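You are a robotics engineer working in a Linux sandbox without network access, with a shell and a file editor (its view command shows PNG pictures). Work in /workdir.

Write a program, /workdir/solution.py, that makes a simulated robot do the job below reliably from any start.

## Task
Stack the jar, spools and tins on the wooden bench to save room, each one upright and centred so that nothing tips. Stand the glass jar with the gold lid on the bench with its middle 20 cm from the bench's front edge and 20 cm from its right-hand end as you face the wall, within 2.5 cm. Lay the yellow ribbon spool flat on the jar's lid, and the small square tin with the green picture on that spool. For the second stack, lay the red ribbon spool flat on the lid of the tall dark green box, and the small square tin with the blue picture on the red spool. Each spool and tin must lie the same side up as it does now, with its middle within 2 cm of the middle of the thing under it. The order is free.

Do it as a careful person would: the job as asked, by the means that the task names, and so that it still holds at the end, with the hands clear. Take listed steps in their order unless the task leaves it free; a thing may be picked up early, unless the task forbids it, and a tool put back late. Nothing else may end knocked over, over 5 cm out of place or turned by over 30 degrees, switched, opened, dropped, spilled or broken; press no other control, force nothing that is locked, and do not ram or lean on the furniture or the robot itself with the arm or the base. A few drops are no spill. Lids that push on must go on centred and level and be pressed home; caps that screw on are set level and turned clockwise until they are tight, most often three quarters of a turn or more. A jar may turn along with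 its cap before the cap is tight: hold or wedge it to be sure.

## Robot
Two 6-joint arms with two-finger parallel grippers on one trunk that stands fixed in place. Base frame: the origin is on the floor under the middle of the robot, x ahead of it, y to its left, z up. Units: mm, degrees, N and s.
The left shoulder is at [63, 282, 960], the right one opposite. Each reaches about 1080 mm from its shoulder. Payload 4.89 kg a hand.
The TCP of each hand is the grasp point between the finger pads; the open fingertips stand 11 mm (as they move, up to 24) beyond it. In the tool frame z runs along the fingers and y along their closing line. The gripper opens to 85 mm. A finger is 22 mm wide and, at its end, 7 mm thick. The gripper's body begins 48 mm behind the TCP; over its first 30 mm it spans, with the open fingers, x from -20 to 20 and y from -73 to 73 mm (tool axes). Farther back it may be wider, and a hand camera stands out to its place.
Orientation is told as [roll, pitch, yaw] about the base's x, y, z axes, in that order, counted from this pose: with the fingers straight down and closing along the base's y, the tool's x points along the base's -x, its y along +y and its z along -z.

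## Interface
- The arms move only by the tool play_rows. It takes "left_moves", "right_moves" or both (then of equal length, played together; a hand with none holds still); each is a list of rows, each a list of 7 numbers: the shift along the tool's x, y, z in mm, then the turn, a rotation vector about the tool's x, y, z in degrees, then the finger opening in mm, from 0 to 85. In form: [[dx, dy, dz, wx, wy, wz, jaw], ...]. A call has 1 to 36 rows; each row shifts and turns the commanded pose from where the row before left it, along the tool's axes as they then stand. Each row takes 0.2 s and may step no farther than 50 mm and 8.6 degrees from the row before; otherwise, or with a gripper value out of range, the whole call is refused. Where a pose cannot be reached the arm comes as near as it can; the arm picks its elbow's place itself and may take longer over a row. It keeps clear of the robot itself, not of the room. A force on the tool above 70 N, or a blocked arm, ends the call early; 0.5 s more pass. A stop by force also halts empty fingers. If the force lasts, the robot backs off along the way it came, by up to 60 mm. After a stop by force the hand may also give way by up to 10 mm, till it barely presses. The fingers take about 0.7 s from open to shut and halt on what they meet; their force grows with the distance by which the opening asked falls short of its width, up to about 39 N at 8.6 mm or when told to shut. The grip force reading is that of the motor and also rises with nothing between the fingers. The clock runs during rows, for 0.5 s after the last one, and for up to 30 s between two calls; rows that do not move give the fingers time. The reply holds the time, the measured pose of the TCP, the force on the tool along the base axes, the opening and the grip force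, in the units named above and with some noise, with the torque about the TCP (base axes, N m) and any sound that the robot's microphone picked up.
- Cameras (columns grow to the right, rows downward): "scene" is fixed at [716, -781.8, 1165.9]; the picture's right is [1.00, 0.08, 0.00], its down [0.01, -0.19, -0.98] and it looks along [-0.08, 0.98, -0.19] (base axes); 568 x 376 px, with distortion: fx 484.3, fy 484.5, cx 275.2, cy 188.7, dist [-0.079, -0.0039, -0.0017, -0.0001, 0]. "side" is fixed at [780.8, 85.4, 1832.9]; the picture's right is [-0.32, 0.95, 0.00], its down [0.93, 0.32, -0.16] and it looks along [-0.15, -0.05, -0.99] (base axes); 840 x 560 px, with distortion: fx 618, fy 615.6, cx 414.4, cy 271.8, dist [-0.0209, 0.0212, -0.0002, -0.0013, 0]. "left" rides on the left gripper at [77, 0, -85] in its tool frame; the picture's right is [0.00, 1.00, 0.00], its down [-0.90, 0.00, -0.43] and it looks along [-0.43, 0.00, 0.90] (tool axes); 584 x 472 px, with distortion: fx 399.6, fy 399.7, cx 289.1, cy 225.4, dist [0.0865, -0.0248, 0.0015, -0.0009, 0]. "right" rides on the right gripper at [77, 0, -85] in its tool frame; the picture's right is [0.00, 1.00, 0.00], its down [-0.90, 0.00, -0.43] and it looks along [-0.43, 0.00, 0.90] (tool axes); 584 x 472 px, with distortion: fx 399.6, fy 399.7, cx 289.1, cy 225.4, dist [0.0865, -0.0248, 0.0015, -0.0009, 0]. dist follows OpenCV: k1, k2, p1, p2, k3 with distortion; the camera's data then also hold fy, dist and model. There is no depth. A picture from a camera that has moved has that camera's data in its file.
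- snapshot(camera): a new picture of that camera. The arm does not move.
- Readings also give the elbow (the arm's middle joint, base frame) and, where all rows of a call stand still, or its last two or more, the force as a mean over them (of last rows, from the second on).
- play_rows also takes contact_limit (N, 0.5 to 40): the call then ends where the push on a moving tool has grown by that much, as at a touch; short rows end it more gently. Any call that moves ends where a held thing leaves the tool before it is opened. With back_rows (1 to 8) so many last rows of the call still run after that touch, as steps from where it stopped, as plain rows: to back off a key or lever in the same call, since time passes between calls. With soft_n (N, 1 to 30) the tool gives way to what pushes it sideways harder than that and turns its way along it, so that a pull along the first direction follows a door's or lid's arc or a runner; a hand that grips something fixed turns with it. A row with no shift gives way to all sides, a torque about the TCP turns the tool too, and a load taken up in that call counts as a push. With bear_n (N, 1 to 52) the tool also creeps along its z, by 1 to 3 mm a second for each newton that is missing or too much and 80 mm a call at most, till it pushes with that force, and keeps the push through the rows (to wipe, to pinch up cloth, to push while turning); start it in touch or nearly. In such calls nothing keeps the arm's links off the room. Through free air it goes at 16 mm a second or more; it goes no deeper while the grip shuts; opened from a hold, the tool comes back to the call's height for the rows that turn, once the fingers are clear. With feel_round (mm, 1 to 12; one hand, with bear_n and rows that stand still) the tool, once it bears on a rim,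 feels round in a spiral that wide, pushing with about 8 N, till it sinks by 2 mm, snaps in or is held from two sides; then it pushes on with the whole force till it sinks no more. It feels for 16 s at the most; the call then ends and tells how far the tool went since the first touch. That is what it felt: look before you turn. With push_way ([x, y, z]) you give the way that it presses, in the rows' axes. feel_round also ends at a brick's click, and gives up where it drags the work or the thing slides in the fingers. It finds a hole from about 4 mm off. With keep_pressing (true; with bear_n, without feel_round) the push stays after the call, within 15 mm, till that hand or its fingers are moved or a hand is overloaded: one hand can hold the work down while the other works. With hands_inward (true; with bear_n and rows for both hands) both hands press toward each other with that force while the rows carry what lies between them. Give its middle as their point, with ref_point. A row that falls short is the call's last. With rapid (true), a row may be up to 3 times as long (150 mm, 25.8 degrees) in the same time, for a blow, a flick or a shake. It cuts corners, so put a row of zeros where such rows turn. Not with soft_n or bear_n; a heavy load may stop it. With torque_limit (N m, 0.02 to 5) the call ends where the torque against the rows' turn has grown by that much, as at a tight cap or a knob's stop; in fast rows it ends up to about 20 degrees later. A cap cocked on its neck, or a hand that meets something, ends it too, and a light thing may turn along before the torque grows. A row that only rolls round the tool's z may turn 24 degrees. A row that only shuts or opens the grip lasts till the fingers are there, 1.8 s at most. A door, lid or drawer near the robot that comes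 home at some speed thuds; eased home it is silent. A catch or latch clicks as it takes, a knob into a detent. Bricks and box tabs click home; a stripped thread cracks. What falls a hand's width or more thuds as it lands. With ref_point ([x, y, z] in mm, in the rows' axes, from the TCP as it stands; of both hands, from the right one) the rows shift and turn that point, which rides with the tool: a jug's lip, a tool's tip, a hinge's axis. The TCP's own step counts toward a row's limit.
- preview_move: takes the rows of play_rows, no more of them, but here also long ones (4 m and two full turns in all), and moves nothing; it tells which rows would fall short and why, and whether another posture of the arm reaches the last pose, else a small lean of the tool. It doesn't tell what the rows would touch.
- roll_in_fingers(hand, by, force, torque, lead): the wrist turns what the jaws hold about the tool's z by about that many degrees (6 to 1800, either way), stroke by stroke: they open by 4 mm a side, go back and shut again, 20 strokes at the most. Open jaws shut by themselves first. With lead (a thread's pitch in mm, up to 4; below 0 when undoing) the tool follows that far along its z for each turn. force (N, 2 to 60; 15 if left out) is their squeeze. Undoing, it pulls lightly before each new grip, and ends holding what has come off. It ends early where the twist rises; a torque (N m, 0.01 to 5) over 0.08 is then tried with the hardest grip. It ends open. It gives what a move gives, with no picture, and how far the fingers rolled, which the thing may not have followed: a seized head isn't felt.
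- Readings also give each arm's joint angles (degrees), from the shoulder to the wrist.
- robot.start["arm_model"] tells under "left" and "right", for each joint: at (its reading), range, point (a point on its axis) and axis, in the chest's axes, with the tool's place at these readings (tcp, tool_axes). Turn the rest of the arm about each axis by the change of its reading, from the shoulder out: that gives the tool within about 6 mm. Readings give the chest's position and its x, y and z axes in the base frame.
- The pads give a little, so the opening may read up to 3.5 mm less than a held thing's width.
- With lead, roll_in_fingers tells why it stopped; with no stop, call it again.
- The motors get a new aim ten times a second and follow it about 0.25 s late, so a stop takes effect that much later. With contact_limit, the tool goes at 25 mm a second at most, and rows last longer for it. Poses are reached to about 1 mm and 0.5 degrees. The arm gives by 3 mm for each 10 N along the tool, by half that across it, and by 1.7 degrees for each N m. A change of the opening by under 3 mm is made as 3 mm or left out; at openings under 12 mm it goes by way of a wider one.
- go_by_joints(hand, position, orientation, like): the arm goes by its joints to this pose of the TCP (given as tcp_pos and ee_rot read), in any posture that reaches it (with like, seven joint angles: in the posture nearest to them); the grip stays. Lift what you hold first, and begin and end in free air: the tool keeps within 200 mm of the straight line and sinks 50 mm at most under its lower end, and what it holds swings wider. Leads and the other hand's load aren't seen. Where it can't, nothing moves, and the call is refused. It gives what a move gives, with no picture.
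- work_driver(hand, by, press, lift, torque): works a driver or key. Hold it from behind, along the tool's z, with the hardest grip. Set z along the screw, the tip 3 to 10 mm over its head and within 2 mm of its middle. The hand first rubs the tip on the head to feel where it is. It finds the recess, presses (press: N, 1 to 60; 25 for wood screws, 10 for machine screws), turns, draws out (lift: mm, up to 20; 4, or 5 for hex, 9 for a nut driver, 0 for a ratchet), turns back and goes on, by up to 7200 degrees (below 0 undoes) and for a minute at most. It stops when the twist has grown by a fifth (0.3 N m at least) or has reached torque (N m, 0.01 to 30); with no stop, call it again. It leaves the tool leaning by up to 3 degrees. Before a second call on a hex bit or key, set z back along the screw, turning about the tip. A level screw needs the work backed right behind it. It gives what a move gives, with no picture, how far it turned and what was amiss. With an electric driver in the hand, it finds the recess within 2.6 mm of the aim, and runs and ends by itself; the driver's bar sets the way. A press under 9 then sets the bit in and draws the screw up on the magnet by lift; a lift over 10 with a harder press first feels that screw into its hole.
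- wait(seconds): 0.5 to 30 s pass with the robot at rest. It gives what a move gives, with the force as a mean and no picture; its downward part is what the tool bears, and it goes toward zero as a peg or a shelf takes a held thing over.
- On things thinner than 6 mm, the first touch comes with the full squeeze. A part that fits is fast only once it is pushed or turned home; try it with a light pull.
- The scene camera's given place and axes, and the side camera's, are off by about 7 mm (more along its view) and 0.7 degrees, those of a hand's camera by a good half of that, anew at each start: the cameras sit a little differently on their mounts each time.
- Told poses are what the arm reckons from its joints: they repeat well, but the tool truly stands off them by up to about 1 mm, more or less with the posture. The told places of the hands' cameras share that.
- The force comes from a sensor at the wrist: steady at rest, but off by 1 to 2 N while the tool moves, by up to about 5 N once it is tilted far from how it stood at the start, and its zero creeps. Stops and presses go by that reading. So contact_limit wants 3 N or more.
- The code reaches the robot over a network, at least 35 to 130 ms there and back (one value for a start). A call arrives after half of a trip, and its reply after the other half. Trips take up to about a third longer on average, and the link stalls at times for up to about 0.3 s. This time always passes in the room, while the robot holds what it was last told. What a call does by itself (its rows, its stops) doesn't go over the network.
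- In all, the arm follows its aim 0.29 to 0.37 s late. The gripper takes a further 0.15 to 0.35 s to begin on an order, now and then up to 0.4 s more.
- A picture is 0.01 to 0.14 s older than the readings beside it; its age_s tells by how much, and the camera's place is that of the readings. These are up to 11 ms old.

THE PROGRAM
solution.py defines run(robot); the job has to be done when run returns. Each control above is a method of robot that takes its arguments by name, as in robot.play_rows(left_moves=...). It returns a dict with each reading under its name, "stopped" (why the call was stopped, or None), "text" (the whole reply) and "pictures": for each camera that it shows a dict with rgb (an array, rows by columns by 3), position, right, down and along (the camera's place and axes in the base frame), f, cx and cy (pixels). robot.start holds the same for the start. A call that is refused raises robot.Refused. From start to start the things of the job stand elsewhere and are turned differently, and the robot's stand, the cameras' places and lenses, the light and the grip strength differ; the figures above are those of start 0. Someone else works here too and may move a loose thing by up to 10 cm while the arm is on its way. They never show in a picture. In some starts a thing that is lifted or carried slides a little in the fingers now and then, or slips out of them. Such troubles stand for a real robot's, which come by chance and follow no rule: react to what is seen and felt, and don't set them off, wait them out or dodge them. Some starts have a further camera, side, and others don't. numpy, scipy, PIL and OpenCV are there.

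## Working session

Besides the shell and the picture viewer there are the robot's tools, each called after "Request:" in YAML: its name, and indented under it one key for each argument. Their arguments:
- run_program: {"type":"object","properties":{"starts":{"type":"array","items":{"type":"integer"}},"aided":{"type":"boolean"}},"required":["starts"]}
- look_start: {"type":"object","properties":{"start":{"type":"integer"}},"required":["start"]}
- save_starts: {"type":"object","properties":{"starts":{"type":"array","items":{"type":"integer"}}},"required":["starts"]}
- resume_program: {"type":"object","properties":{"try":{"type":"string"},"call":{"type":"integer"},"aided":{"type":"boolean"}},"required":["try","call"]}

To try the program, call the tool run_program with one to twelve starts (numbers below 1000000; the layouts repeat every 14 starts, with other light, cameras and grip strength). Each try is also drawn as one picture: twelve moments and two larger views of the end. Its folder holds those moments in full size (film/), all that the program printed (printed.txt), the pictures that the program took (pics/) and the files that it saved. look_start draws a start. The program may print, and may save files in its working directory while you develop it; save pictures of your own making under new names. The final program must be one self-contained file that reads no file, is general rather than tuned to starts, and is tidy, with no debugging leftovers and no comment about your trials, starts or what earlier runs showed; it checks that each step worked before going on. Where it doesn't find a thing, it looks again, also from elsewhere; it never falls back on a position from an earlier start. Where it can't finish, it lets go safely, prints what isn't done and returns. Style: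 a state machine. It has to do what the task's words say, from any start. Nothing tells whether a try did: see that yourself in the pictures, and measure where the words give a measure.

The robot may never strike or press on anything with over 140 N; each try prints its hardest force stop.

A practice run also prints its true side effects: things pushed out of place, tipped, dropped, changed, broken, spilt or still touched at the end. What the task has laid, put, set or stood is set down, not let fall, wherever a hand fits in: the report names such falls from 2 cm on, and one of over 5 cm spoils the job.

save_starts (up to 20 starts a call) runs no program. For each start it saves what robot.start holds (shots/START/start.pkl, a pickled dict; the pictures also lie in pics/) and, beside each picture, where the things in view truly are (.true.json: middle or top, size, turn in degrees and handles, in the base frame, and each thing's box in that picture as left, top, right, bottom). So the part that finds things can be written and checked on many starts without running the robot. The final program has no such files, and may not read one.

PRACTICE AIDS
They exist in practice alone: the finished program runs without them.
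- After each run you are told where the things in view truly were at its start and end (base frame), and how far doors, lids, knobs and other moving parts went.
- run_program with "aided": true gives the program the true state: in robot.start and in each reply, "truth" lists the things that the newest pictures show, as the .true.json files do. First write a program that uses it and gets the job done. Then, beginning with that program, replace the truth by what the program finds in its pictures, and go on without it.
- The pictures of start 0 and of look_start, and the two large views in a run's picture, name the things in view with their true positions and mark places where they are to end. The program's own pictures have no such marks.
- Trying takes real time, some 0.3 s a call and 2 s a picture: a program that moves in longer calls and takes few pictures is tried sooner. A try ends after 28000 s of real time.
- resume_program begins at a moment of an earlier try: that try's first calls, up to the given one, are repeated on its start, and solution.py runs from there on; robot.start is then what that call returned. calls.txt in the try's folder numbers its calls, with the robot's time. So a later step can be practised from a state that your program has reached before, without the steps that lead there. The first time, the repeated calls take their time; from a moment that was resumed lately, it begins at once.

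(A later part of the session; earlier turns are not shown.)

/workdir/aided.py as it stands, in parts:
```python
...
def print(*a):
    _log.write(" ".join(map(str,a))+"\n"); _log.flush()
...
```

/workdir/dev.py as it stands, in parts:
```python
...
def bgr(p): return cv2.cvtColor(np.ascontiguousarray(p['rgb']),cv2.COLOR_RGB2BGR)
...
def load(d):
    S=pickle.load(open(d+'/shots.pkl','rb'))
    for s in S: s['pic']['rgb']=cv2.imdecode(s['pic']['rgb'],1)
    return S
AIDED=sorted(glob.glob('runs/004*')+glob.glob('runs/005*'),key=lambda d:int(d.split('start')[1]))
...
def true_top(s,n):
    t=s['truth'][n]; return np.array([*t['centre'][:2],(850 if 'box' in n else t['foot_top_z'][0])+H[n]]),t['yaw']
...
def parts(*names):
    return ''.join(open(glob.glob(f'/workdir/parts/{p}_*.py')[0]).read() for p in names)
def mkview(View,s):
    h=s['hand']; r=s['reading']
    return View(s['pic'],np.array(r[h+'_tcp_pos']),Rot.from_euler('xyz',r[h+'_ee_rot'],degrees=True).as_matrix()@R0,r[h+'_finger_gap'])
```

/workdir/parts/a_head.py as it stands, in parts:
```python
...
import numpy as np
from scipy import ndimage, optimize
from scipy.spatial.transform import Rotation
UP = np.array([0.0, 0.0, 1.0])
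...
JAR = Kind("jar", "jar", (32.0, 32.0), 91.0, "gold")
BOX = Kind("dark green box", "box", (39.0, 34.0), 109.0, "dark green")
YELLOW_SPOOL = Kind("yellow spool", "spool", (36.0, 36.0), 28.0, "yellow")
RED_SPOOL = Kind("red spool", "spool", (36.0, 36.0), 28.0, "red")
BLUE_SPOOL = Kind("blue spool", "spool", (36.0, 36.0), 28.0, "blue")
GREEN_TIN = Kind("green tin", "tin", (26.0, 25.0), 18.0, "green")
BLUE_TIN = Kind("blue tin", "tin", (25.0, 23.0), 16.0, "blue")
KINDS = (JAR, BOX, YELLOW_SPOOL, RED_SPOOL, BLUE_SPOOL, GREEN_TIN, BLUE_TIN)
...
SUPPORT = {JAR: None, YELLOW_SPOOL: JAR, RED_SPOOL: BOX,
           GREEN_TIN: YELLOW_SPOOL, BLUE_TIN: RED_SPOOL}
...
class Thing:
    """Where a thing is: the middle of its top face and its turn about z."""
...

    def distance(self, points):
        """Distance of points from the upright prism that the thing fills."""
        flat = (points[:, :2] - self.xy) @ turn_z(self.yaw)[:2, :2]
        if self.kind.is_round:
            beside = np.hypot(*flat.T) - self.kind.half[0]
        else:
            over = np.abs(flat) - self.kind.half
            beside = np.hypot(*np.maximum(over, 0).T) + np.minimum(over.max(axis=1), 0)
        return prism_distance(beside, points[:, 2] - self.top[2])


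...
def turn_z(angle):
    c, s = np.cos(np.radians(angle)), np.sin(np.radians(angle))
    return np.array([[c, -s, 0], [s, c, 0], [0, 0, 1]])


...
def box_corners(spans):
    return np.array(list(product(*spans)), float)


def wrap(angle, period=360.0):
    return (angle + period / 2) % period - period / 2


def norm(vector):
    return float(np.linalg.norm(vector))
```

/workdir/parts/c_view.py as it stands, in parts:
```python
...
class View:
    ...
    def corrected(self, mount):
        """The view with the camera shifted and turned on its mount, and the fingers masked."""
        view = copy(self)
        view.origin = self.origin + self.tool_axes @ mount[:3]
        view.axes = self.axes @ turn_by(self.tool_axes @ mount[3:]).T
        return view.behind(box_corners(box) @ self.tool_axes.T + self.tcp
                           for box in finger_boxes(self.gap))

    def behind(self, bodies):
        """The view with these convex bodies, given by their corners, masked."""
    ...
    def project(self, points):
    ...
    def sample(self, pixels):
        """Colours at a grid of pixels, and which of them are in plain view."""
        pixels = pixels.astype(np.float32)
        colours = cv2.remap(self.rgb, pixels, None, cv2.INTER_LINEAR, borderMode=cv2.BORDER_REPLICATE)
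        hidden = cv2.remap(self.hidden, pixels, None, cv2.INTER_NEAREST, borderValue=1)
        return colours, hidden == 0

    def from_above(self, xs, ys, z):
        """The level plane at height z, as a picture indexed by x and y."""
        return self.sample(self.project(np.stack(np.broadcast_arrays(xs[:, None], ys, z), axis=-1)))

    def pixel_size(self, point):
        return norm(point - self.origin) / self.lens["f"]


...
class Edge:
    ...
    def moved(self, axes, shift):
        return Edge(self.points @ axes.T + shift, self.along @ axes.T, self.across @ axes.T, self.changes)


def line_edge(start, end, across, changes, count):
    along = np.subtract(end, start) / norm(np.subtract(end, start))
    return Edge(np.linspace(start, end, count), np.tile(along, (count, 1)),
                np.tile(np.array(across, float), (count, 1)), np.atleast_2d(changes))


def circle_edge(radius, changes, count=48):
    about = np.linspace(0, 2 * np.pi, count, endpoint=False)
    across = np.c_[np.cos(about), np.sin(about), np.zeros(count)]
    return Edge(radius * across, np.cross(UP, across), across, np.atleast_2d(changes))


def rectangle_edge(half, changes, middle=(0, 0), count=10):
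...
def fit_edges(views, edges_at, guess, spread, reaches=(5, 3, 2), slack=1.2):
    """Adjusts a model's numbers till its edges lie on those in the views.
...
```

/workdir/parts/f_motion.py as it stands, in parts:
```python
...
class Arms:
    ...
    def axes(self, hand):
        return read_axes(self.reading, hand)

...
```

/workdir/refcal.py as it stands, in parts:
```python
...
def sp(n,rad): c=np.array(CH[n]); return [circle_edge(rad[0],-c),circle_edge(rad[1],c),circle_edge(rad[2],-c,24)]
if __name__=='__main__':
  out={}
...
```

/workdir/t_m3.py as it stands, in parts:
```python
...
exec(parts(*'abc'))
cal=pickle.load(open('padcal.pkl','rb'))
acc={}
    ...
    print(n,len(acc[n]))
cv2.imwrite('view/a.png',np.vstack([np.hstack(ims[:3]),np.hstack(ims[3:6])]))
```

```bash
cd /workdir && cat > parts/d_find.py <<'EOF'
# ------------------------------------------------------------ finding things

@dataclass(frozen=True)
class Tint:
    """A range of hue, saturation and brightness."""
    hue: tuple
    saturation: tuple
    brightness: tuple = (0.2, 1.0)

    def covers(self, colours):
        hue, saturation, brightness = cv2.split(cv2.cvtColor(colours / 255, cv2.COLOR_RGB2HSV))
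        return (((hue - self.hue[0]) % 360 <= self.hue[1] - self.hue[0])
                & (self.saturation[0] <= saturation) & (saturation <= self.saturation[1])
                & (self.brightness[0] <= brightness) & (brightness <= self.brightness[1] + 1e-3))


YELLOW = Tint((37, 70), (0.14, 0.8))
RED = Tint((-28, 7), (0.3, 0.9))
BLUE = Tint((185, 240), (0.08, 0.9))
LEAF_GREEN = Tint((62, 140), (0.17, 0.8))
DARK_GREEN = Tint((60, 190), (0.03, 0.4), (0.15, 0.8))
PALE = Tint((0, 360), (0.0, 0.24), (0.4, 1.0))


@dataclass
class Face:
    """The top of a thing: its edges, and patches (tint, points) of which the first is the telltale."""
    edges: list
    patches: list
    turns: range

    def edges_at(self, numbers):
        return [edge.moved(turn_z(numbers[3]), numbers[:3]) for edge in self.edges]


def ring_patch(*radii):
    return np.vstack([circle_edge(radius, GREY, 16).points for radius in radii])


def block_patch(xs, ys):
    return box_corners([np.linspace(*xs, 5), np.linspace(*ys, 5), [0]])


def spool_face(tint, missing):
    """A white flange with a coloured label, which lacks the light that missing weighs."""
    missing = np.array(missing)
    edges = [circle_edge(36, -missing), circle_edge(32.8, missing), circle_edge(10.1, -missing, 24)]
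    return Face(edges, [(tint, ring_patch(14, 23, 28)), (PALE, ring_patch(2, 6))], range(1))


def box_face():
    """A patterned dark green lid with a red ribbon across it and a white price label."""
    redder = np.array([0.9, -0.9, 0])
    edges = [rectangle_edge((38.3, 33.6), [redder, GREY]),
             line_edge((8.2, -30, 0), (8.2, 30, 0), (1, 0, 0), redder, 12),
             line_edge((19.5, -30, 0), (19.5, 30, 0), (-1, 0, 0), redder, 12),
             rectangle_edge((15.1, 7.2), -GREY, (-14.1, -14.7), 5)]
    green = np.vstack([block_patch((-33, 3), (0, 28)), block_patch((25, 33), (-28, 28))])
    return Face(edges, [(DARK_GREEN, green), (RED, block_patch((12, 16), (-28, 28))),
                        (PALE, block_patch((-25, -3), (-18, -11)))], range(0, 360, 6))


def green_tin_face():
    """A metal frame round a pale picture of two leaves."""
    edges = [rectangle_edge((25.7, 24.4), [-GREY, (0, 0.4, -0.7)]),
             rectangle_edge((20.6, 19.6), [-GREY, (0, -0.8, 0.8)])]
    leaves = np.vstack([block_patch((4, 12), (2, 7)), block_patch((-12, -4), (2, 7))])
    return Face(edges, [(LEAF_GREEN, leaves), (PALE, block_patch((-16, 16), (-17, -12))),
                        (PALE, block_patch((-16, 16), (13, 17)))], range(0, 360, 6))


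def blue_tin_face():
    """A metal frame round a blue picture."""
    edges = [rectangle_edge((19.5, 17.6), (0.7, 0, -0.7), count=16),
             rectangle_edge((24.3, 22.2), [-GREY, (0.7, -0.7, 0)], count=6)]
    return Face(edges, [(BLUE, block_patch((-15, 15), (-13, 13)))], range(0, 180, 6))


FACES = {JAR: Face([circle_edge(26.9, (0.2, -0.9, 0.7))],
                   [(YELLOW, ring_patch(13, 21)), (YELLOW, ring_patch(2, 6))], range(1)),
         BOX: box_face(),
         YELLOW_SPOOL: spool_face(YELLOW, (0, 0, 1)),
         RED_SPOOL: spool_face(RED, (0, 0.5, 0.5)),
         BLUE_SPOOL: spool_face(BLUE, (0.7, 0.3, 0)),
         GREEN_TIN: green_tin_face(),
         BLUE_TIN: blue_tin_face()}


@dataclass
class Sighting:
    thing: Thing
    quality: float


def tinted_spots(view, face, z):
    """Places on the plane at height z where a blob of the face's telltale tint stands out."""
    cell = 2.5
    middle = view.origin + view.axes[2] * (z - view.origin[2]) / min(view.axes[2, 2], -0.5)
    span = min(1.1 * (view.origin[2] - z), 450)
    xs, ys = (centre + np.arange(-span, span, cell) for centre in middle[:2])
    colours, visible = view.from_above(xs, ys, z)
    tint, points = face.patches[0]
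    tinted = (tint.covers(colours) & visible).astype(np.float32)
    size = np.hypot(*points[:, :2].T).max() / cell
    blob = cv2.GaussianBlur(tinted, (0, 0), 0.6 * size) - cv2.GaussianBlur(tinted, (0, 0), 1.3 * size)
    peaks = np.argwhere((blob == ndimage.maximum_filter(blob, int(2 * size))) & (blob > 0.06))
    return [np.array([xs[i], ys[j], z]) for i, j in sorted(peaks, key=lambda ij: -blob[tuple(ij)])[:4]]


def best_placing(view, face, spot):
    """The place and turn near a spot at which the face's edges and patches fit best."""
    cell, half = 1.25, 64
    grid = np.arange(-half, half + 1) * cell
    colours, visible = view.from_above(spot[0] + grid, spot[1] + grid, spot[2])
    slopes = [ndimage.gaussian_filter(colours, (1.1, 1.1, 0), order=order) * visible[..., None]
              for order in ((1, 0, 0), (0, 1, 0))]
    edge_maps = [[np.moveaxis(slope @ edge.changes.T, -1, 0) for slope in slopes] for edge in face.edges]
    patch_maps = [np.where(visible, tint.covers(colours), 0.4) for tint, _ in face.patches]
    shifts = np.arange(-16, 17)

    def around(image, points):
        i, j = np.round(points[:, :2] / cell).astype(int).T + half + shifts[0]
        return sliding_window_view(image, (len(shifts),) * 2, axis=(-2, -1))[..., i, j, :, :]

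    scores = []
    for yaw in face.turns:
        responses = []
        for edge, (along_x, along_y) in zip(face.edges_at([0, 0, 0, yaw]), edge_maps):
            x, y = edge.across.T[:2, :, None, None].astype(np.float32)
            rise = (x * around(along_x, edge.points) + y * around(along_y, edge.points)).max(axis=0)
            responses.append(rise / (np.abs(rise) + 6))
        tints = [around(image, points @ turn_z(yaw).T).mean(axis=0)
                 for image, (_, points) in zip(patch_maps, face.patches)]
        scores.append(np.vstack(responses).mean(axis=0) + 0.6 * np.mean(tints, axis=0))
    turn, i, j = np.unravel_index(np.argmax(scores), np.shape(scores))
    return np.array([spot[0] + shifts[i] * cell, spot[1] + shifts[j] * cell, spot[2], face.turns[turn]])


def sight_at(view, kind, spot, z_doubt):
    """Fits a thing's face near a spot. Gives a sighting, or None if it isn't there."""
    face = FACES[kind]
    pixel = view.pixel_size(spot)
    reaches = np.maximum((2.2 / pixel, 1.2 / pixel, 0.9 / pixel), (2.5, 2, 2))
    numbers, in_view, matched = fit_edges([view], face.edges_at, best_placing(view, face, spot),
                                          [10, 10, z_doubt, 10], reaches, max(1.0, 0.6 / pixel))
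    shares = []
    for tint, points in face.patches:
        colours, visible = view.sample(view.project(points @ turn_z(numbers[3]).T + numbers[:3])[None])
        if visible.mean() > 0.25:
            shares.append(tint.covers(colours)[visible].mean())
    if in_view < 0.3 or matched < 0.3 or not shares or min(shares) < 0.2:
        return None
    quality = matched * np.mean(shares) * min(1.0, 0.5 + 0.7 * in_view)
    sighting = Sighting(Thing(kind, numbers[:3], numbers[3]), quality)
    sighting.dbg = (in_view, matched, min(shares))
    return sighting


def sight(view, kind, z, others=(), expected=None, z_doubt=0.3):
    """Looks for a thing whose top is at height z, first where it is expected."""
    view = view.behind(other.corners_above(z) for other in others
                       if other.kind != kind and other.top[2] > z + 4)
    sightings = []
    if expected is not None:
        sightings.append(sight_at(view, kind, np.array([*expected[:2], z]), z_doubt))
    if not any(found and found.quality > 0.7 for found in sightings):
        sightings += [sight_at(view, kind, spot, z_doubt) for spot in tinted_spots(view, FACES[kind], z)]
    return max(filter(None, sightings), key=lambda found: found.quality, default=None)


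EOF
python3 - <<'EOF'
p='/workdir/parts/a_head.py'; s=open(p).read()
s=s.replace("from scipy import ndimage","from numpy.lib.stride_tricks import sliding_window_view\nfrom scipy import ndimage")
s=s.replace('''    def distance(self, points):''','''    def outline(self):
        """Points round the rim of the top."""
        ring = circle_edge(1.0, GREY, 32).points
        if not self.kind.is_round:
            ring = ring / np.abs(ring).max(axis=1, keepdims=True)
        return (ring * [*self.kind.half, 0]) @ turn_z(self.yaw).T + self.top

    def corners_above(self, z):
        """Points that span the part of the thing above height z."""
        rim = self.outline()
        return np.vstack([rim, rim - min(self.top[2] - z, self.kind.height) * UP])

    def distance(self, points):''')
open(p,'w').write(s)
EOF
cat > t_det.py <<'EOF'
from dev import *
import time,sys
from multiprocessing import Pool
exec(parts(*'abcd'))
cal=pickle.load(open('padcal.pkl','rb'))
def one(d):
    out=[]
    for i,s in enumerate(load(d)):
        w=s['tag'].split(' ',1)
        if w[0] in('lost',): continue
        v=mkview(View,s).corrected(cal[d,s['hand']])
        T={k:Thing(k,*true_top(s,k.name)) for k in KINDS if k.name in s['truth']}
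        for k in T:
            if s['truth'][k.name]['tilt']>5: continue
            if w[0] not in('survey','far','final') and not(k.name==w[1] or (w[0]=='support' and any(SUPPORT[m]==k and m.name==w[1] for m in SUPPORT))): continue
            others=[] if w[0]=='survey' else list(T.values())
            t=time.time(); f=sight(v,k,T[k].top[2],others); t=time.time()-t
            vv=v.behind(o.corners_above(T[k].top[2]) for o in T.values() if o.top[2]>T[k].top[2]+4)
            vis=vv.sample(vv.project(np.vstack([e.points for e in FACES[k].edges_at([*T[k].top,T[k].yaw])]))[None])[1].mean()
            out.append(dict(d=d,i=i,tag=w[0],own=len(w)>1 and w[1]==k.name,k=k.name,vis=vis,t=t,q=f.quality if f else 0,dbg=f.dbg if f else None,err=f.thing.top-T[k].top if f else None,yaw=wrap(f.thing.yaw-T[k].yaw,180) if f and not k.is_round else 0))
    return out
if __name__=='__main__':
    cv2.setNumThreads(1)
    with Pool(2) as p: R=sum(p.map(one,AIDED),[])
    pickle.dump(R,open('det.pkl','wb'))
EOF
cat > t_rep.py <<'EOF'
import pickle,numpy as np
R=pickle.load(open('det.pkl','rb'))
for k in sorted({r['k'] for r in R}):
  print(k,'t',np.mean([r['t'] for r in R if r['k']==k]).round(2))
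  for grp,f in(('survey',lambda r:r['tag']=='survey'),('far',lambda r:r['tag']=='far' and r['own']),('other',lambda r:r['tag']in('far','final') and not r['own']),('near',lambda r:r['tag']=='near'),('at',lambda r:r['tag']=='at'),('held',lambda r:r['tag']in('lifted','support','over') and r['own']),('support',lambda r:r['tag']=='support' and not r['own']),('placed',lambda r:r['tag']=='placed')):
    a=[r for r in R if r['k']==k and f(r)]
    if not a: continue
    good=[r for r in a if r['q'] and np.hypot(*r['err'][:2])<7]; bad=[r for r in a if r['q'] and np.hypot(*r['err'][:2])>=7]
    should=[r for r in a if r['vis']>.6]
    q=sorted(r['q'] if r in good else 0 for r in should) if 0 else sorted(r['q'] if any(r is g for g in good) else 0 for r in should)
    e=np.array([np.hypot(*r['err'][:2]) for r in good] or [0])
    print(f'  {grp:8s} n{len(a)} vis{len(should)} good{len(good)} lowq',np.round(q[:4],2),'med',np.round(np.median(q or [0]),2),'err',np.percentile(e,[50,100]).round(1),'yaw',np.round(sorted(abs(r['yaw']) for r in good)[-3:]),'BAD',np.round(sorted(r['q'] for r in bad)[-4:],2))
EOF
time OMP_NUM_THREADS=1 OPENBLAS_NUM_THREADS=1 python3 t_det.py && python3 t_rep.py
```

```text
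multiprocessing.pool.RemoteTraceback: 
"""
Traceback (most recent call last):
  File "/workdir/t_det.py", line 17, in one
    t=time.time(); f=sight(v,k,T[k].top[2],others); t=time.time()-t
                     ~~~~~^^^^^^^^^^^^^^^^^^^^^^^^
  File "<string>", line 615, in sight
  File "<string>", line 549, in tinted_spots
  File "<string>", line 312, in from_above
  File "<string>", line 306, in sample
cv2.error: OpenCV(4.12.0) /io/opencv/modules/imgproc/src/imgwarp.cpp:1703: error: (-215:Assertion failed) !_map1.empty() in function 'remap'

"""

The above exception was the direct cause of the following exception:

Traceback (most recent call last):
  File "/workdir/t_det.py", line 24, in <module>
    with Pool(2) as p: R=sum(p.map(one,AIDED),[])
                             ~~~~~^^^^^^^^^^^
cv2.error: OpenCV(4.12.0) /io/opencv/modules/imgproc/src/imgwarp.cpp:1703: error: (-215:Assertion failed) !_map1.empty() in function 'remap'


real	1m26.879s
user	2m37.532s
sys	0m2.422s
```

```bash
cd /workdir && python3 - <<'EOF'
p='/workdir/parts/d_find.py'; s=open(p).read()
s=s.replace('''    view = view.behind(other.corners_above(z)''','''    if view.origin[2] < z + 35:
        return None
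    view = view.behind(other.corners_above(z)''')
open(p,'w').write(s)
EOF
time OMP_NUM_THREADS=1 OPENBLAS_NUM_THREADS=1 python3 t_det.py && python3 t_rep.py
```

```text
blue spool t 0.04
  survey   n84 vis42 good42 lowq [0.89 0.9  0.91 0.91] med 0.98 err [1.3 4.4] yaw [0 0 0] BAD [0.15 0.18 0.19 0.2 ]
  other    n110 vis19 good24 lowq [0.81 0.84 0.86 0.89] med 0.99 err [1.  4.3] yaw [0 0 0] BAD [0.13 0.18 0.21 0.24]
blue tin t 0.09
  survey   n84 vis48 good49 lowq [0.45 0.76 0.83 0.84] med 0.96 err [1.7 5.7] yaw [1. 1. 1.] BAD [0.16 0.17 0.7 ]
  far      n16 vis16 good16 lowq [0.8  0.83 0.85 0.86] med 0.88 err [0.7 2. ] yaw [0. 0. 1.] BAD []
  other    n94 vis23 good27 lowq [0.43 0.63 0.66 0.7 ] med 0.82 err [1.4 6.8] yaw [ 1. 89. 90.] BAD [0.3  0.37 0.4  0.41]
  near     n16 vis16 good16 lowq [0.84 0.86 0.88 0.88] med 0.9 err [0.9 1.3] yaw [0. 1. 1.] BAD []
  at       n16 vis16 good16 lowq [0.53 0.64 0.65 0.8 ] med 0.85 err [1.1 1.5] yaw [1. 1. 1.] BAD []
  held     n47 vis46 good46 lowq [0.56 0.6  0.66 0.7 ] med 0.88 err [1.  5.7] yaw [ 1. 89. 89.] BAD []
  placed   n14 vis14 good14 lowq [0.78 0.84 0.86 0.86] med 0.89 err [0.7 1.5] yaw [1. 1. 1.] BAD []
dark green box t 0.14
  survey   n84 vis33 good0 lowq [0 0 0 0] med 0.0 err [0. 0.] yaw [] BAD [0.39 0.43 0.49 0.62]
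  other    n110 vis11 good0 lowq [0 0 0 0] med 0.0 err [0. 0.] yaw [] BAD [0.29 0.3  0.31 0.31]
  support  n14 vis14 good14 lowq [0.77 0.85 0.85 0.85] med 0.87 err [0.6 1.6] yaw [0. 0. 0.] BAD []
green tin t 0.22
  survey   n84 vis44 good45 lowq [0.41 0.58 0.59 0.59] med 0.82 err [2.8 6.5] yaw [1. 1. 1.] BAD [0.14 0.51 0.62 0.62]
  far      n23 vis23 good23 lowq [0.59 0.62 0.64 0.68] med 0.85 err [1.  2.7] yaw [1. 1. 1.] BAD []
  other    n87 vis30 good33 lowq [0.   0.41 0.46 0.5 ] med 0.75 err [1.9 6.7] yaw [ 1.  3. 89.] BAD [0.36]
  near     n21 vis21 good20 lowq [0.   0.52 0.55 0.62] med 0.73 err [0.9 2.5] yaw [1. 1. 1.] BAD [0.59]
  at       n17 vis17 good17 lowq [0.44 0.46 0.47 0.47] med 0.64 err [1.2 5.1] yaw [1. 1. 2.] BAD []
  held     n49 vis47 good47 lowq [0.4  0.41 0.42 0.43] med 0.63 err [1.3 5.3] yaw [7. 9. 9.] BAD []
  placed   n13 vis13 good13 lowq [0.71 0.73 0.75 0.75] med 0.8 err [0.8 1.6] yaw [1. 1. 1.] BAD []
jar t 0.03
  survey   n84 vis37 good39 lowq [0.89 0.92 0.94 0.94] med 0.98 err [1.6 5.5] yaw [0 0 0] BAD [0.52 0.59 0.7  0.79]
  far      n14 vis14 good14 lowq [0.9  0.94 0.96 0.96] med 0.98 err [0.7 1.4] yaw [0 0 0] BAD []
  other    n89 vis0 good0 lowq [] med 0.0 err [0. 0.] yaw [] BAD []
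  near     n14 vis14 good14 lowq [0.88 0.9  0.92 0.92] med 0.95 err [0.7 1.6] yaw [0 0 0] BAD []
  at       n14 vis1 good3 lowq [0.89] med 0.89 err [1.2 1.3] yaw [0 0 0] BAD [0.22 0.28 0.28 0.36]
  held     n40 vis0 good5 lowq [] med 0.0 err [0.8 1. ] yaw [0 0 0] BAD [0.21 0.22 0.23 0.27]
  support  n13 vis13 good13 lowq [0.88 0.92 0.92 0.94] med 0.96 err [0.7 1.6] yaw [0 0 0] BAD []
  placed   n13 vis13 good13 lowq [0.92 0.94 0.96 0.96] med 0.96 err [0.8 1.9] yaw [0 0 0] BAD []
red spool t 0.04
  survey   n84 vis48 good50 lowq [0.86 0.9  0.9  0.92] med 0.98 err [1.6 4.7] yaw [0 0 0] BAD [0.21 0.22 0.22 0.22]
  far      n14 vis14 good14 lowq [0.86 0.89 0.9  0.9 ] med 0.91 err [0.5 2. ] yaw [0 0 0] BAD []
  other    n96 vis10 good11 lowq [0.   0.74 0.86 0.88] med 0.91 err [0.8 1.9] yaw [0 0 0] BAD [0.27 0.32 0.36 0.36]
  near     n14 vis14 good14 lowq [0.79 0.8  0.82 0.84] med 0.87 err [0.5 1.6] yaw [0 0 0] BAD []
  at       n14 vis14 good13 lowq [0.   0.69 0.76 0.77] med 0.79 err [0.5 1.6] yaw [0 0 0] BAD []
  held     n42 vis42 good39 lowq [0.   0.   0.   0.67] med 0.81 err [0.6 4.1] yaw [0 0 0] BAD []
  support  n16 vis14 good14 lowq [0.86 0.88 0.89 0.9 ] med 0.96 err [0.8 1.7] yaw [0 0 0] BAD []
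  placed   n14 vis14 good14 lowq [0.86 0.86 0.88 0.88] med 0.9 err [0.7 1.8] yaw [0 0 0] BAD []
yellow spool t 0.04
  survey   n84 vis43 good45 lowq [0.67 0.82 0.89 0.92] med 0.98 err [1.9 5.3] yaw [0 0 0] BAD [0.3  0.4  0.42 0.6 ]
  far      n14 vis14 good14 lowq [0.87 0.98 0.98 0.98] med 0.99 err [0.8 1.4] yaw [0 0 0] BAD []
  other    n96 vis3 good3 lowq [0.7  0.89 0.9 ] med 0.89 err [1.2 2.1] yaw [0 0 0] BAD [0.14 0.16]
  near     n14 vis14 good14 lowq [0.86 0.87 0.88 0.88] med 0.91 err [0.5 1.1] yaw [0 0 0] BAD []
  at       n14 vis14 good14 lowq [0.74 0.75 0.77 0.78] med 0.8 err [0.4 1. ] yaw [0 0 0] BAD []
  held     n42 vis41 good42 lowq [0.64 0.65 0.66 0.69] med 0.8 err [0.5 1.5] yaw [0 0 0] BAD []
  support  n17 vis14 good13 lowq [0.   0.92 0.95 0.95] med 0.97 err [0.7 1.5] yaw [0 0 0] BAD [0.21]
  placed   n14 vis14 good14 lowq [0.9  0.95 0.98 0.98] med 0.98 err [0.7 1.3] yaw [0 0 0] BAD []
real	1m37.342s
user	2m49.441s
sys	0m2.443s
```

```bash
cd /workdir && cat > t_fail.py <<'EOF'
from dev import *
import sys
exec(parts(*'abcd'))
cal=pickle.load(open('padcal.pkl','rb'))
R=pickle.load(open('det.pkl','rb'))
isgood=lambda r:r['q'] and np.hypot(*r['err'][:2])<7
F=[r for r in R if eval(sys.argv[1])]
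ims=[]; last=None
for r in F[:24]:
    if r['d']!=last: S=load(r['d']); last=r['d']
    s=S[r['i']]; v=mkview(View,s).corrected(cal[r['d'],s['hand']]); k=[k for k in KINDS if k.name==r['k']][0]
    top,yaw=true_top(s,k.name); im=bgr(s['pic'])
    for e in FACES[k].edges_at([*top,yaw])[:1]:
        for u in v.project(e.points): cv2.circle(im,tuple(u.round().astype(int)),1,(0,255,0),-1)
    if r['q']:
        for e in FACES[k].edges_at([*(top+r['err']),yaw+r['yaw']]):
            for u in v.project(e.points): cv2.circle(im,tuple(u.round().astype(int)),1,(255,0,255),-1)
    im=cv2.resize(im,(390,315),interpolation=cv2.INTER_AREA)
    cv2.putText(im,f"{r['d'][14:]}:{r['i']} {r['tag']} {r['k']} q{r['q']:.2f}",(3,14),0,.5,(0,255,255),1)
    if r['q']: cv2.putText(im,str(np.round(r['dbg'],2))+str(r['err'][:2].round()),(3,30),0,.5,(0,255,255),1)
    ims.append(im)
print(len(F))
while len(ims)%5: ims.append(0*ims[0])
cv2.imwrite('view/a.png',np.vstack([np.hstack(ims[i:i+5]) for i in range(0,len(ims),5)]))
EOF
python3 t_fail.py "'box' not in r['k'] and ((not isgood(r) and (r['q']>.45 or r['vis']>.6)))"
```

```text
20
```

View /workdir/view/a.png

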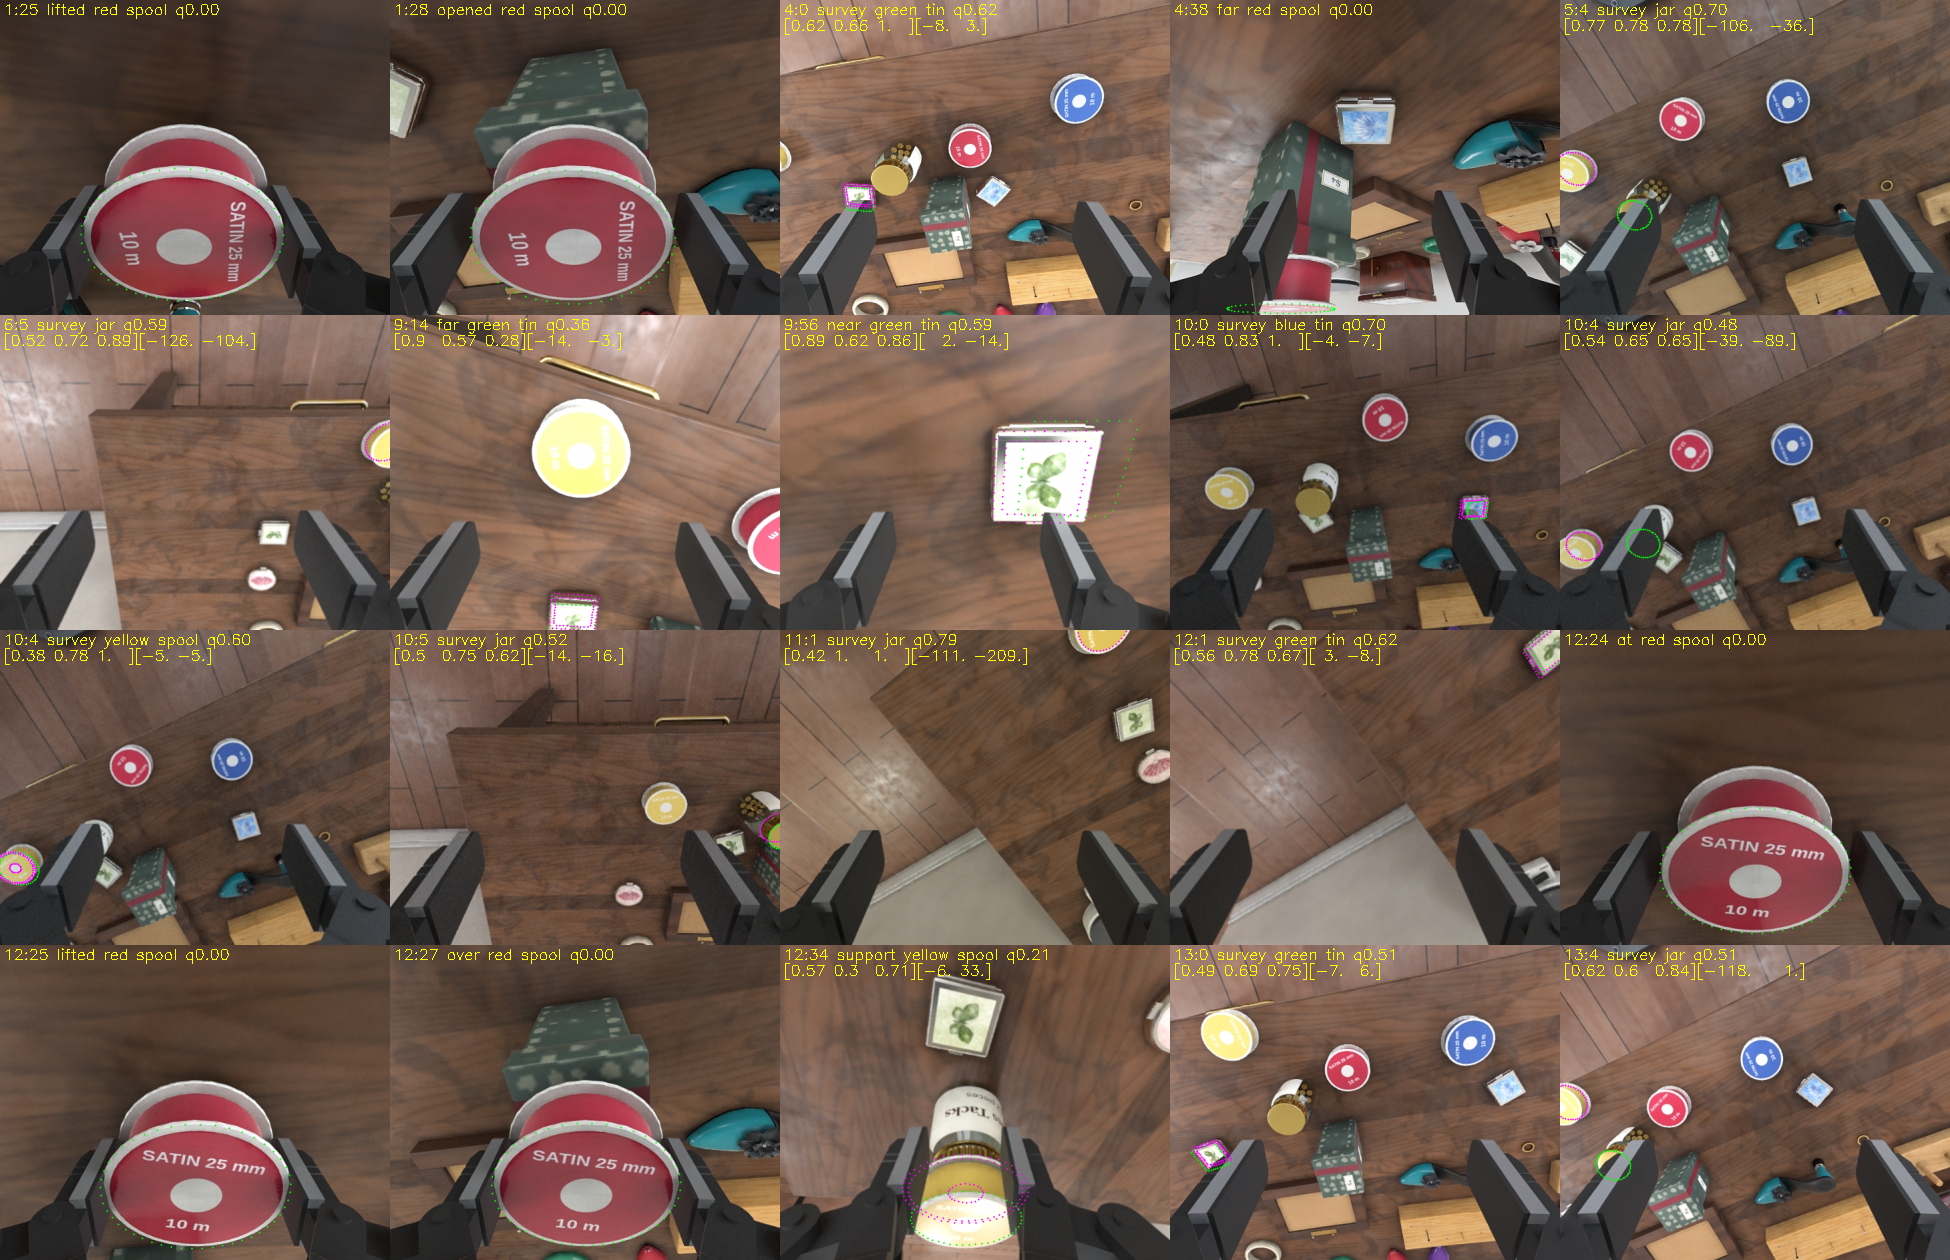

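```bash
cd /workdir && python3 - <<'EOF'
p='/workdir/parts/d_find.py'; s=open(p).read()
s=s.replace('''    turns: range

''','''    turns: range
    least_quality: float

''')
s=s.replace("(PALE, ring_patch(2, 6))], range(1))","(PALE, ring_patch(2, 6))], range(1), 0.55)")
s=s.replace('''    return Face(edges, [(DARK_GREEN, green), (RED, block_patch((12, 16), (-28, 28))),
                        (PALE, block_patch((-25, -3), (-18, -11)))], range(0, 360, 6))''','''    patches = [(PALE, block_patch((-25, -3), (-18, -11))), (DARK_GREEN, green),
               (RED, block_patch((12, 16), (-28, 28)))]
    return Face(edges, patches, range(0, 360, 6), 0.55)''')
s=s.replace("(13, 17)))], range(0, 360, 6))","(13, 17)))], range(0, 360, 6), 0.38)")
s=s.replace("range(0, 180, 6))","range(0, 180, 6), 0.48)")
s=s.replace("(YELLOW, ring_patch(2, 6))], range(1)),","(YELLOW, ring_patch(2, 6))], range(1), 0.76),")
s=s.replace('''    tint, points = face.patches[0]
    tinted = (tint.covers(colours) & visible).astype(np.float32)
    size = np.hypot(*points[:, :2].T).max() / cell
    blob = cv2.GaussianBlur(tinted, (0, 0), 0.6 * size) - cv2.GaussianBlur(tinted, (0, 0), 1.3 * size)
    peaks = np.argwhere((blob == ndimage.maximum_filter(blob, int(2 * size))) & (blob > 0.06))
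''','''    telltale, *others = [(tint.covers(colours) & visible).astype(np.float32) for tint, _ in face.patches]
    points = face.patches[0][1]
    size = np.linalg.norm(points - points.mean(axis=0), axis=1).max() / cell
    blob = cv2.GaussianBlur(telltale, (0, 0), 0.6 * size) - cv2.GaussianBlur(telltale, (0, 0), 1.3 * size)
    for tinted in others:
        blob *= np.minimum(cv2.GaussianBlur(tinted, (0, 0), 20 / cell) / 0.12, 1)
    peaks = np.argwhere((blob == ndimage.maximum_filter(blob, int(1.5 * size))) & (blob > 0.03))
''')
s=s.replace("cell, half = 1.25, 64","cell, half = 1.25, 66").replace("np.arange(-16, 17)","np.arange(-20, 21)")
s=s.replace("min(1.0, 0.5 + 0.7 * in_view)","min(1.0, 0.3 + 0.9 * in_view)")
open(p,'w').write(s)
p='/workdir/t_det.py'; s=open(p).read()
s=s.replace("f=sight(v,k,T[k].top[2],others)","f=sight(v,k,T[k].top[2],others,T[k].top+[3,-2,0] if w[0] in('at','lifted','over','opened') or (w[0]=='support' and w[1]==k.name) else None)")
open(p,'w').write(s)
EOF
time OMP_NUM_THREADS=1 OPENBLAS_NUM_THREADS=1 python3 t_det.py && python3 t_rep.py
```

```text
blue spool t 0.04
  survey   n84 vis42 good42 lowq [0.89 0.9  0.91 0.91] med 0.98 err [1.3 4.4] yaw [0 0 0] BAD [0.14 0.17 0.19 0.2 ]
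  other    n110 vis19 good24 lowq [0.81 0.84 0.86 0.89] med 0.99 err [1.  4.3] yaw [0 0 0] BAD [0.12 0.18 0.19]
blue tin t 0.12
  survey   n84 vis48 good49 lowq [0.45 0.76 0.83 0.84] med 0.96 err [1.7 5.7] yaw [1. 1. 1.] BAD [0.16 0.17 0.61]
  far      n16 vis16 good16 lowq [0.8  0.83 0.85 0.86] med 0.88 err [0.7 2. ] yaw [0. 0. 1.] BAD []
  other    n94 vis23 good27 lowq [0.43 0.59 0.6  0.7 ] med 0.82 err [1.4 6.8] yaw [ 1. 89. 90.] BAD [0.27 0.32 0.38 0.4 ]
  near     n16 vis16 good16 lowq [0.84 0.86 0.88 0.88] med 0.9 err [0.9 1.3] yaw [0. 1. 1.] BAD []
  at       n16 vis16 good16 lowq [0.53 0.64 0.65 0.8 ] med 0.85 err [1.1 1.5] yaw [1. 1. 1.] BAD []
  held     n47 vis46 good46 lowq [0.56 0.61 0.66 0.7 ] med 0.88 err [1.  5.7] yaw [ 1. 89. 89.] BAD []
  placed   n14 vis14 good14 lowq [0.78 0.84 0.86 0.86] med 0.89 err [0.7 1.5] yaw [1. 1. 1.] BAD []
dark green box t 0.34
  survey   n84 vis33 good34 lowq [0.   0.62 0.75 0.77] med 0.8 err [1.7 5.9] yaw [0. 0. 0.] BAD [0.31 0.31 0.34 0.61]
  other    n110 vis11 good11 lowq [0.   0.   0.63 0.63] med 0.65 err [1.8 4.6] yaw [0. 0. 0.] BAD [0.31 0.4  0.45 0.62]
  support  n14 vis14 good14 lowq [0.77 0.83 0.84 0.85] med 0.87 err [0.6 1.6] yaw [0. 0. 0.] BAD []
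green tin t 0.35
  survey   n84 vis44 good45 lowq [0.41 0.54 0.57 0.58] med 0.81 err [2.8 6.5] yaw [1. 1. 1.] BAD [0.45 0.46 0.56 0.57]
  far      n23 vis23 good23 lowq [0.59 0.62 0.64 0.68] med 0.85 err [1.  2.7] yaw [1. 1. 1.] BAD []
  other    n87 vis30 good33 lowq [0.   0.41 0.46 0.47] med 0.75 err [1.9 6.7] yaw [ 1.  3. 89.] BAD [0.36]
  near     n21 vis21 good20 lowq [0.   0.52 0.55 0.62] med 0.73 err [0.9 2.5] yaw [1. 1. 1.] BAD [0.59]
  at       n17 vis17 good17 lowq [0.44 0.5  0.5  0.52] med 0.65 err [1.1 4.9] yaw [1. 1. 2.] BAD []
  held     n49 vis47 good47 lowq [0.4  0.42 0.43 0.49] med 0.63 err [1.1 5.3] yaw [1. 2. 2.] BAD []
  placed   n13 vis13 good13 lowq [0.71 0.73 0.75 0.75] med 0.8 err [0.8 1.6] yaw [1. 1. 1.] BAD []
jar t 0.04
  survey   n84 vis37 good39 lowq [0.88 0.89 0.89 0.9 ] med 0.96 err [1.6 5.5] yaw [0 0 0] BAD [0.47 0.52 0.68 0.69]
  far      n14 vis14 good14 lowq [0.9  0.94 0.96 0.96] med 0.98 err [0.7 1.4] yaw [0 0 0] BAD []
  other    n89 vis0 good0 lowq [] med 0.0 err [0. 0.] yaw [] BAD []
  near     n14 vis14 good14 lowq [0.88 0.9  0.92 0.92] med 0.95 err [0.7 1.6] yaw [0 0 0] BAD []
  at       n14 vis1 good3 lowq [0.79] med 0.79 err [1.2 1.4] yaw [0 0 0] BAD [0.21 0.24 0.25 0.3 ]
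  held     n40 vis0 good5 lowq [] med 0.0 err [0.8 1. ] yaw [0 0 0] BAD [0.18 0.19 0.19 0.22]
  support  n13 vis13 good13 lowq [0.88 0.92 0.92 0.94] med 0.96 err [0.7 1.6] yaw [0 0 0] BAD []
  placed   n13 vis13 good13 lowq [0.92 0.94 0.96 0.96] med 0.96 err [0.8 1.9] yaw [0 0 0] BAD []
red spool t 0.04
  survey   n84 vis48 good50 lowq [0.86 0.9  0.9  0.92] med 0.98 err [1.6 4.7] yaw [0 0 0] BAD [0.18 0.19 0.2  0.2 ]
  far      n14 vis14 good14 lowq [0.86 0.89 0.9  0.9 ] med 0.91 err [0.5 2. ] yaw [0 0 0] BAD []
  other    n96 vis10 good11 lowq [0.   0.69 0.84 0.86] med 0.89 err [0.8 1.9] yaw [0 0 0] BAD [0.23 0.25 0.29 0.33]
  near     n14 vis14 good14 lowq [0.79 0.8  0.82 0.84] med 0.87 err [0.5 1.6] yaw [0 0 0] BAD []
  at       n14 vis14 good14 lowq [0.67 0.69 0.71 0.71] med 0.74 err [0.4 1.6] yaw [0 0 0] BAD []
  held     n42 vis42 good42 lowq [0.67 0.67 0.69 0.7 ] med 0.75 err [0.6 4.1] yaw [0 0 0] BAD []
  support  n16 vis14 good14 lowq [0.86 0.88 0.89 0.9 ] med 0.96 err [0.8 1.7] yaw [0 0 0] BAD []
  placed   n14 vis14 good14 lowq [0.86 0.86 0.88 0.88] med 0.9 err [0.7 1.8] yaw [0 0 0] BAD []
yellow spool t 0.04
  survey   n84 vis43 good46 lowq [0.67 0.82 0.89 0.89] med 0.97 err [2.  5.3] yaw [0 0 0] BAD [0.19 0.35 0.35 0.5 ]
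  far      n14 vis14 good14 lowq [0.87 0.98 0.98 0.98] med 0.99 err [0.8 1.4] yaw [0 0 0] BAD []
  other    n96 vis3 good3 lowq [0.7  0.83 0.89] med 0.83 err [1.2 2.1] yaw [0 0 0] BAD [0.14 0.37 0.41 0.43]
  near     n14 vis14 good14 lowq [0.86 0.87 0.88 0.88] med 0.91 err [0.5 1.1] yaw [0 0 0] BAD []
  at       n14 vis14 good14 lowq [0.73 0.75 0.75 0.76] med 0.77 err [0.5 1. ] yaw [0 0 0] BAD []
  held     n42 vis41 good42 lowq [0.58 0.62 0.64 0.65] med 0.74 err [0.5 1.5] yaw [0 0 0] BAD []
  support  n17 vis14 good13 lowq [0.   0.92 0.95 0.95] med 0.97 err [0.7 1.5] yaw [0 0 0] BAD [0.19]
  placed   n14 vis14 good14 lowq [0.9  0.95 0.98 0.98] med 0.98 err [0.7 1.3] yaw [0 0 0] BAD []
real	2m28.578s
user	4m20.188s
sys	0m2.732s
```

```bash
cd /workdir && python3 t_fail.py "('box' in r['k'] and ((not isgood(r) and (r['q']>.44 or r['vis']>.6)))) or ('tin' in r['k'] and r['q']>.3 and ((r['own'] and (r['q']<.47 or np.hypot(*r['err'][:2])>3.5 or abs(r['yaw'])>5)) or np.hypot(*r['err'][:2])>15))"
```

```text
18
```

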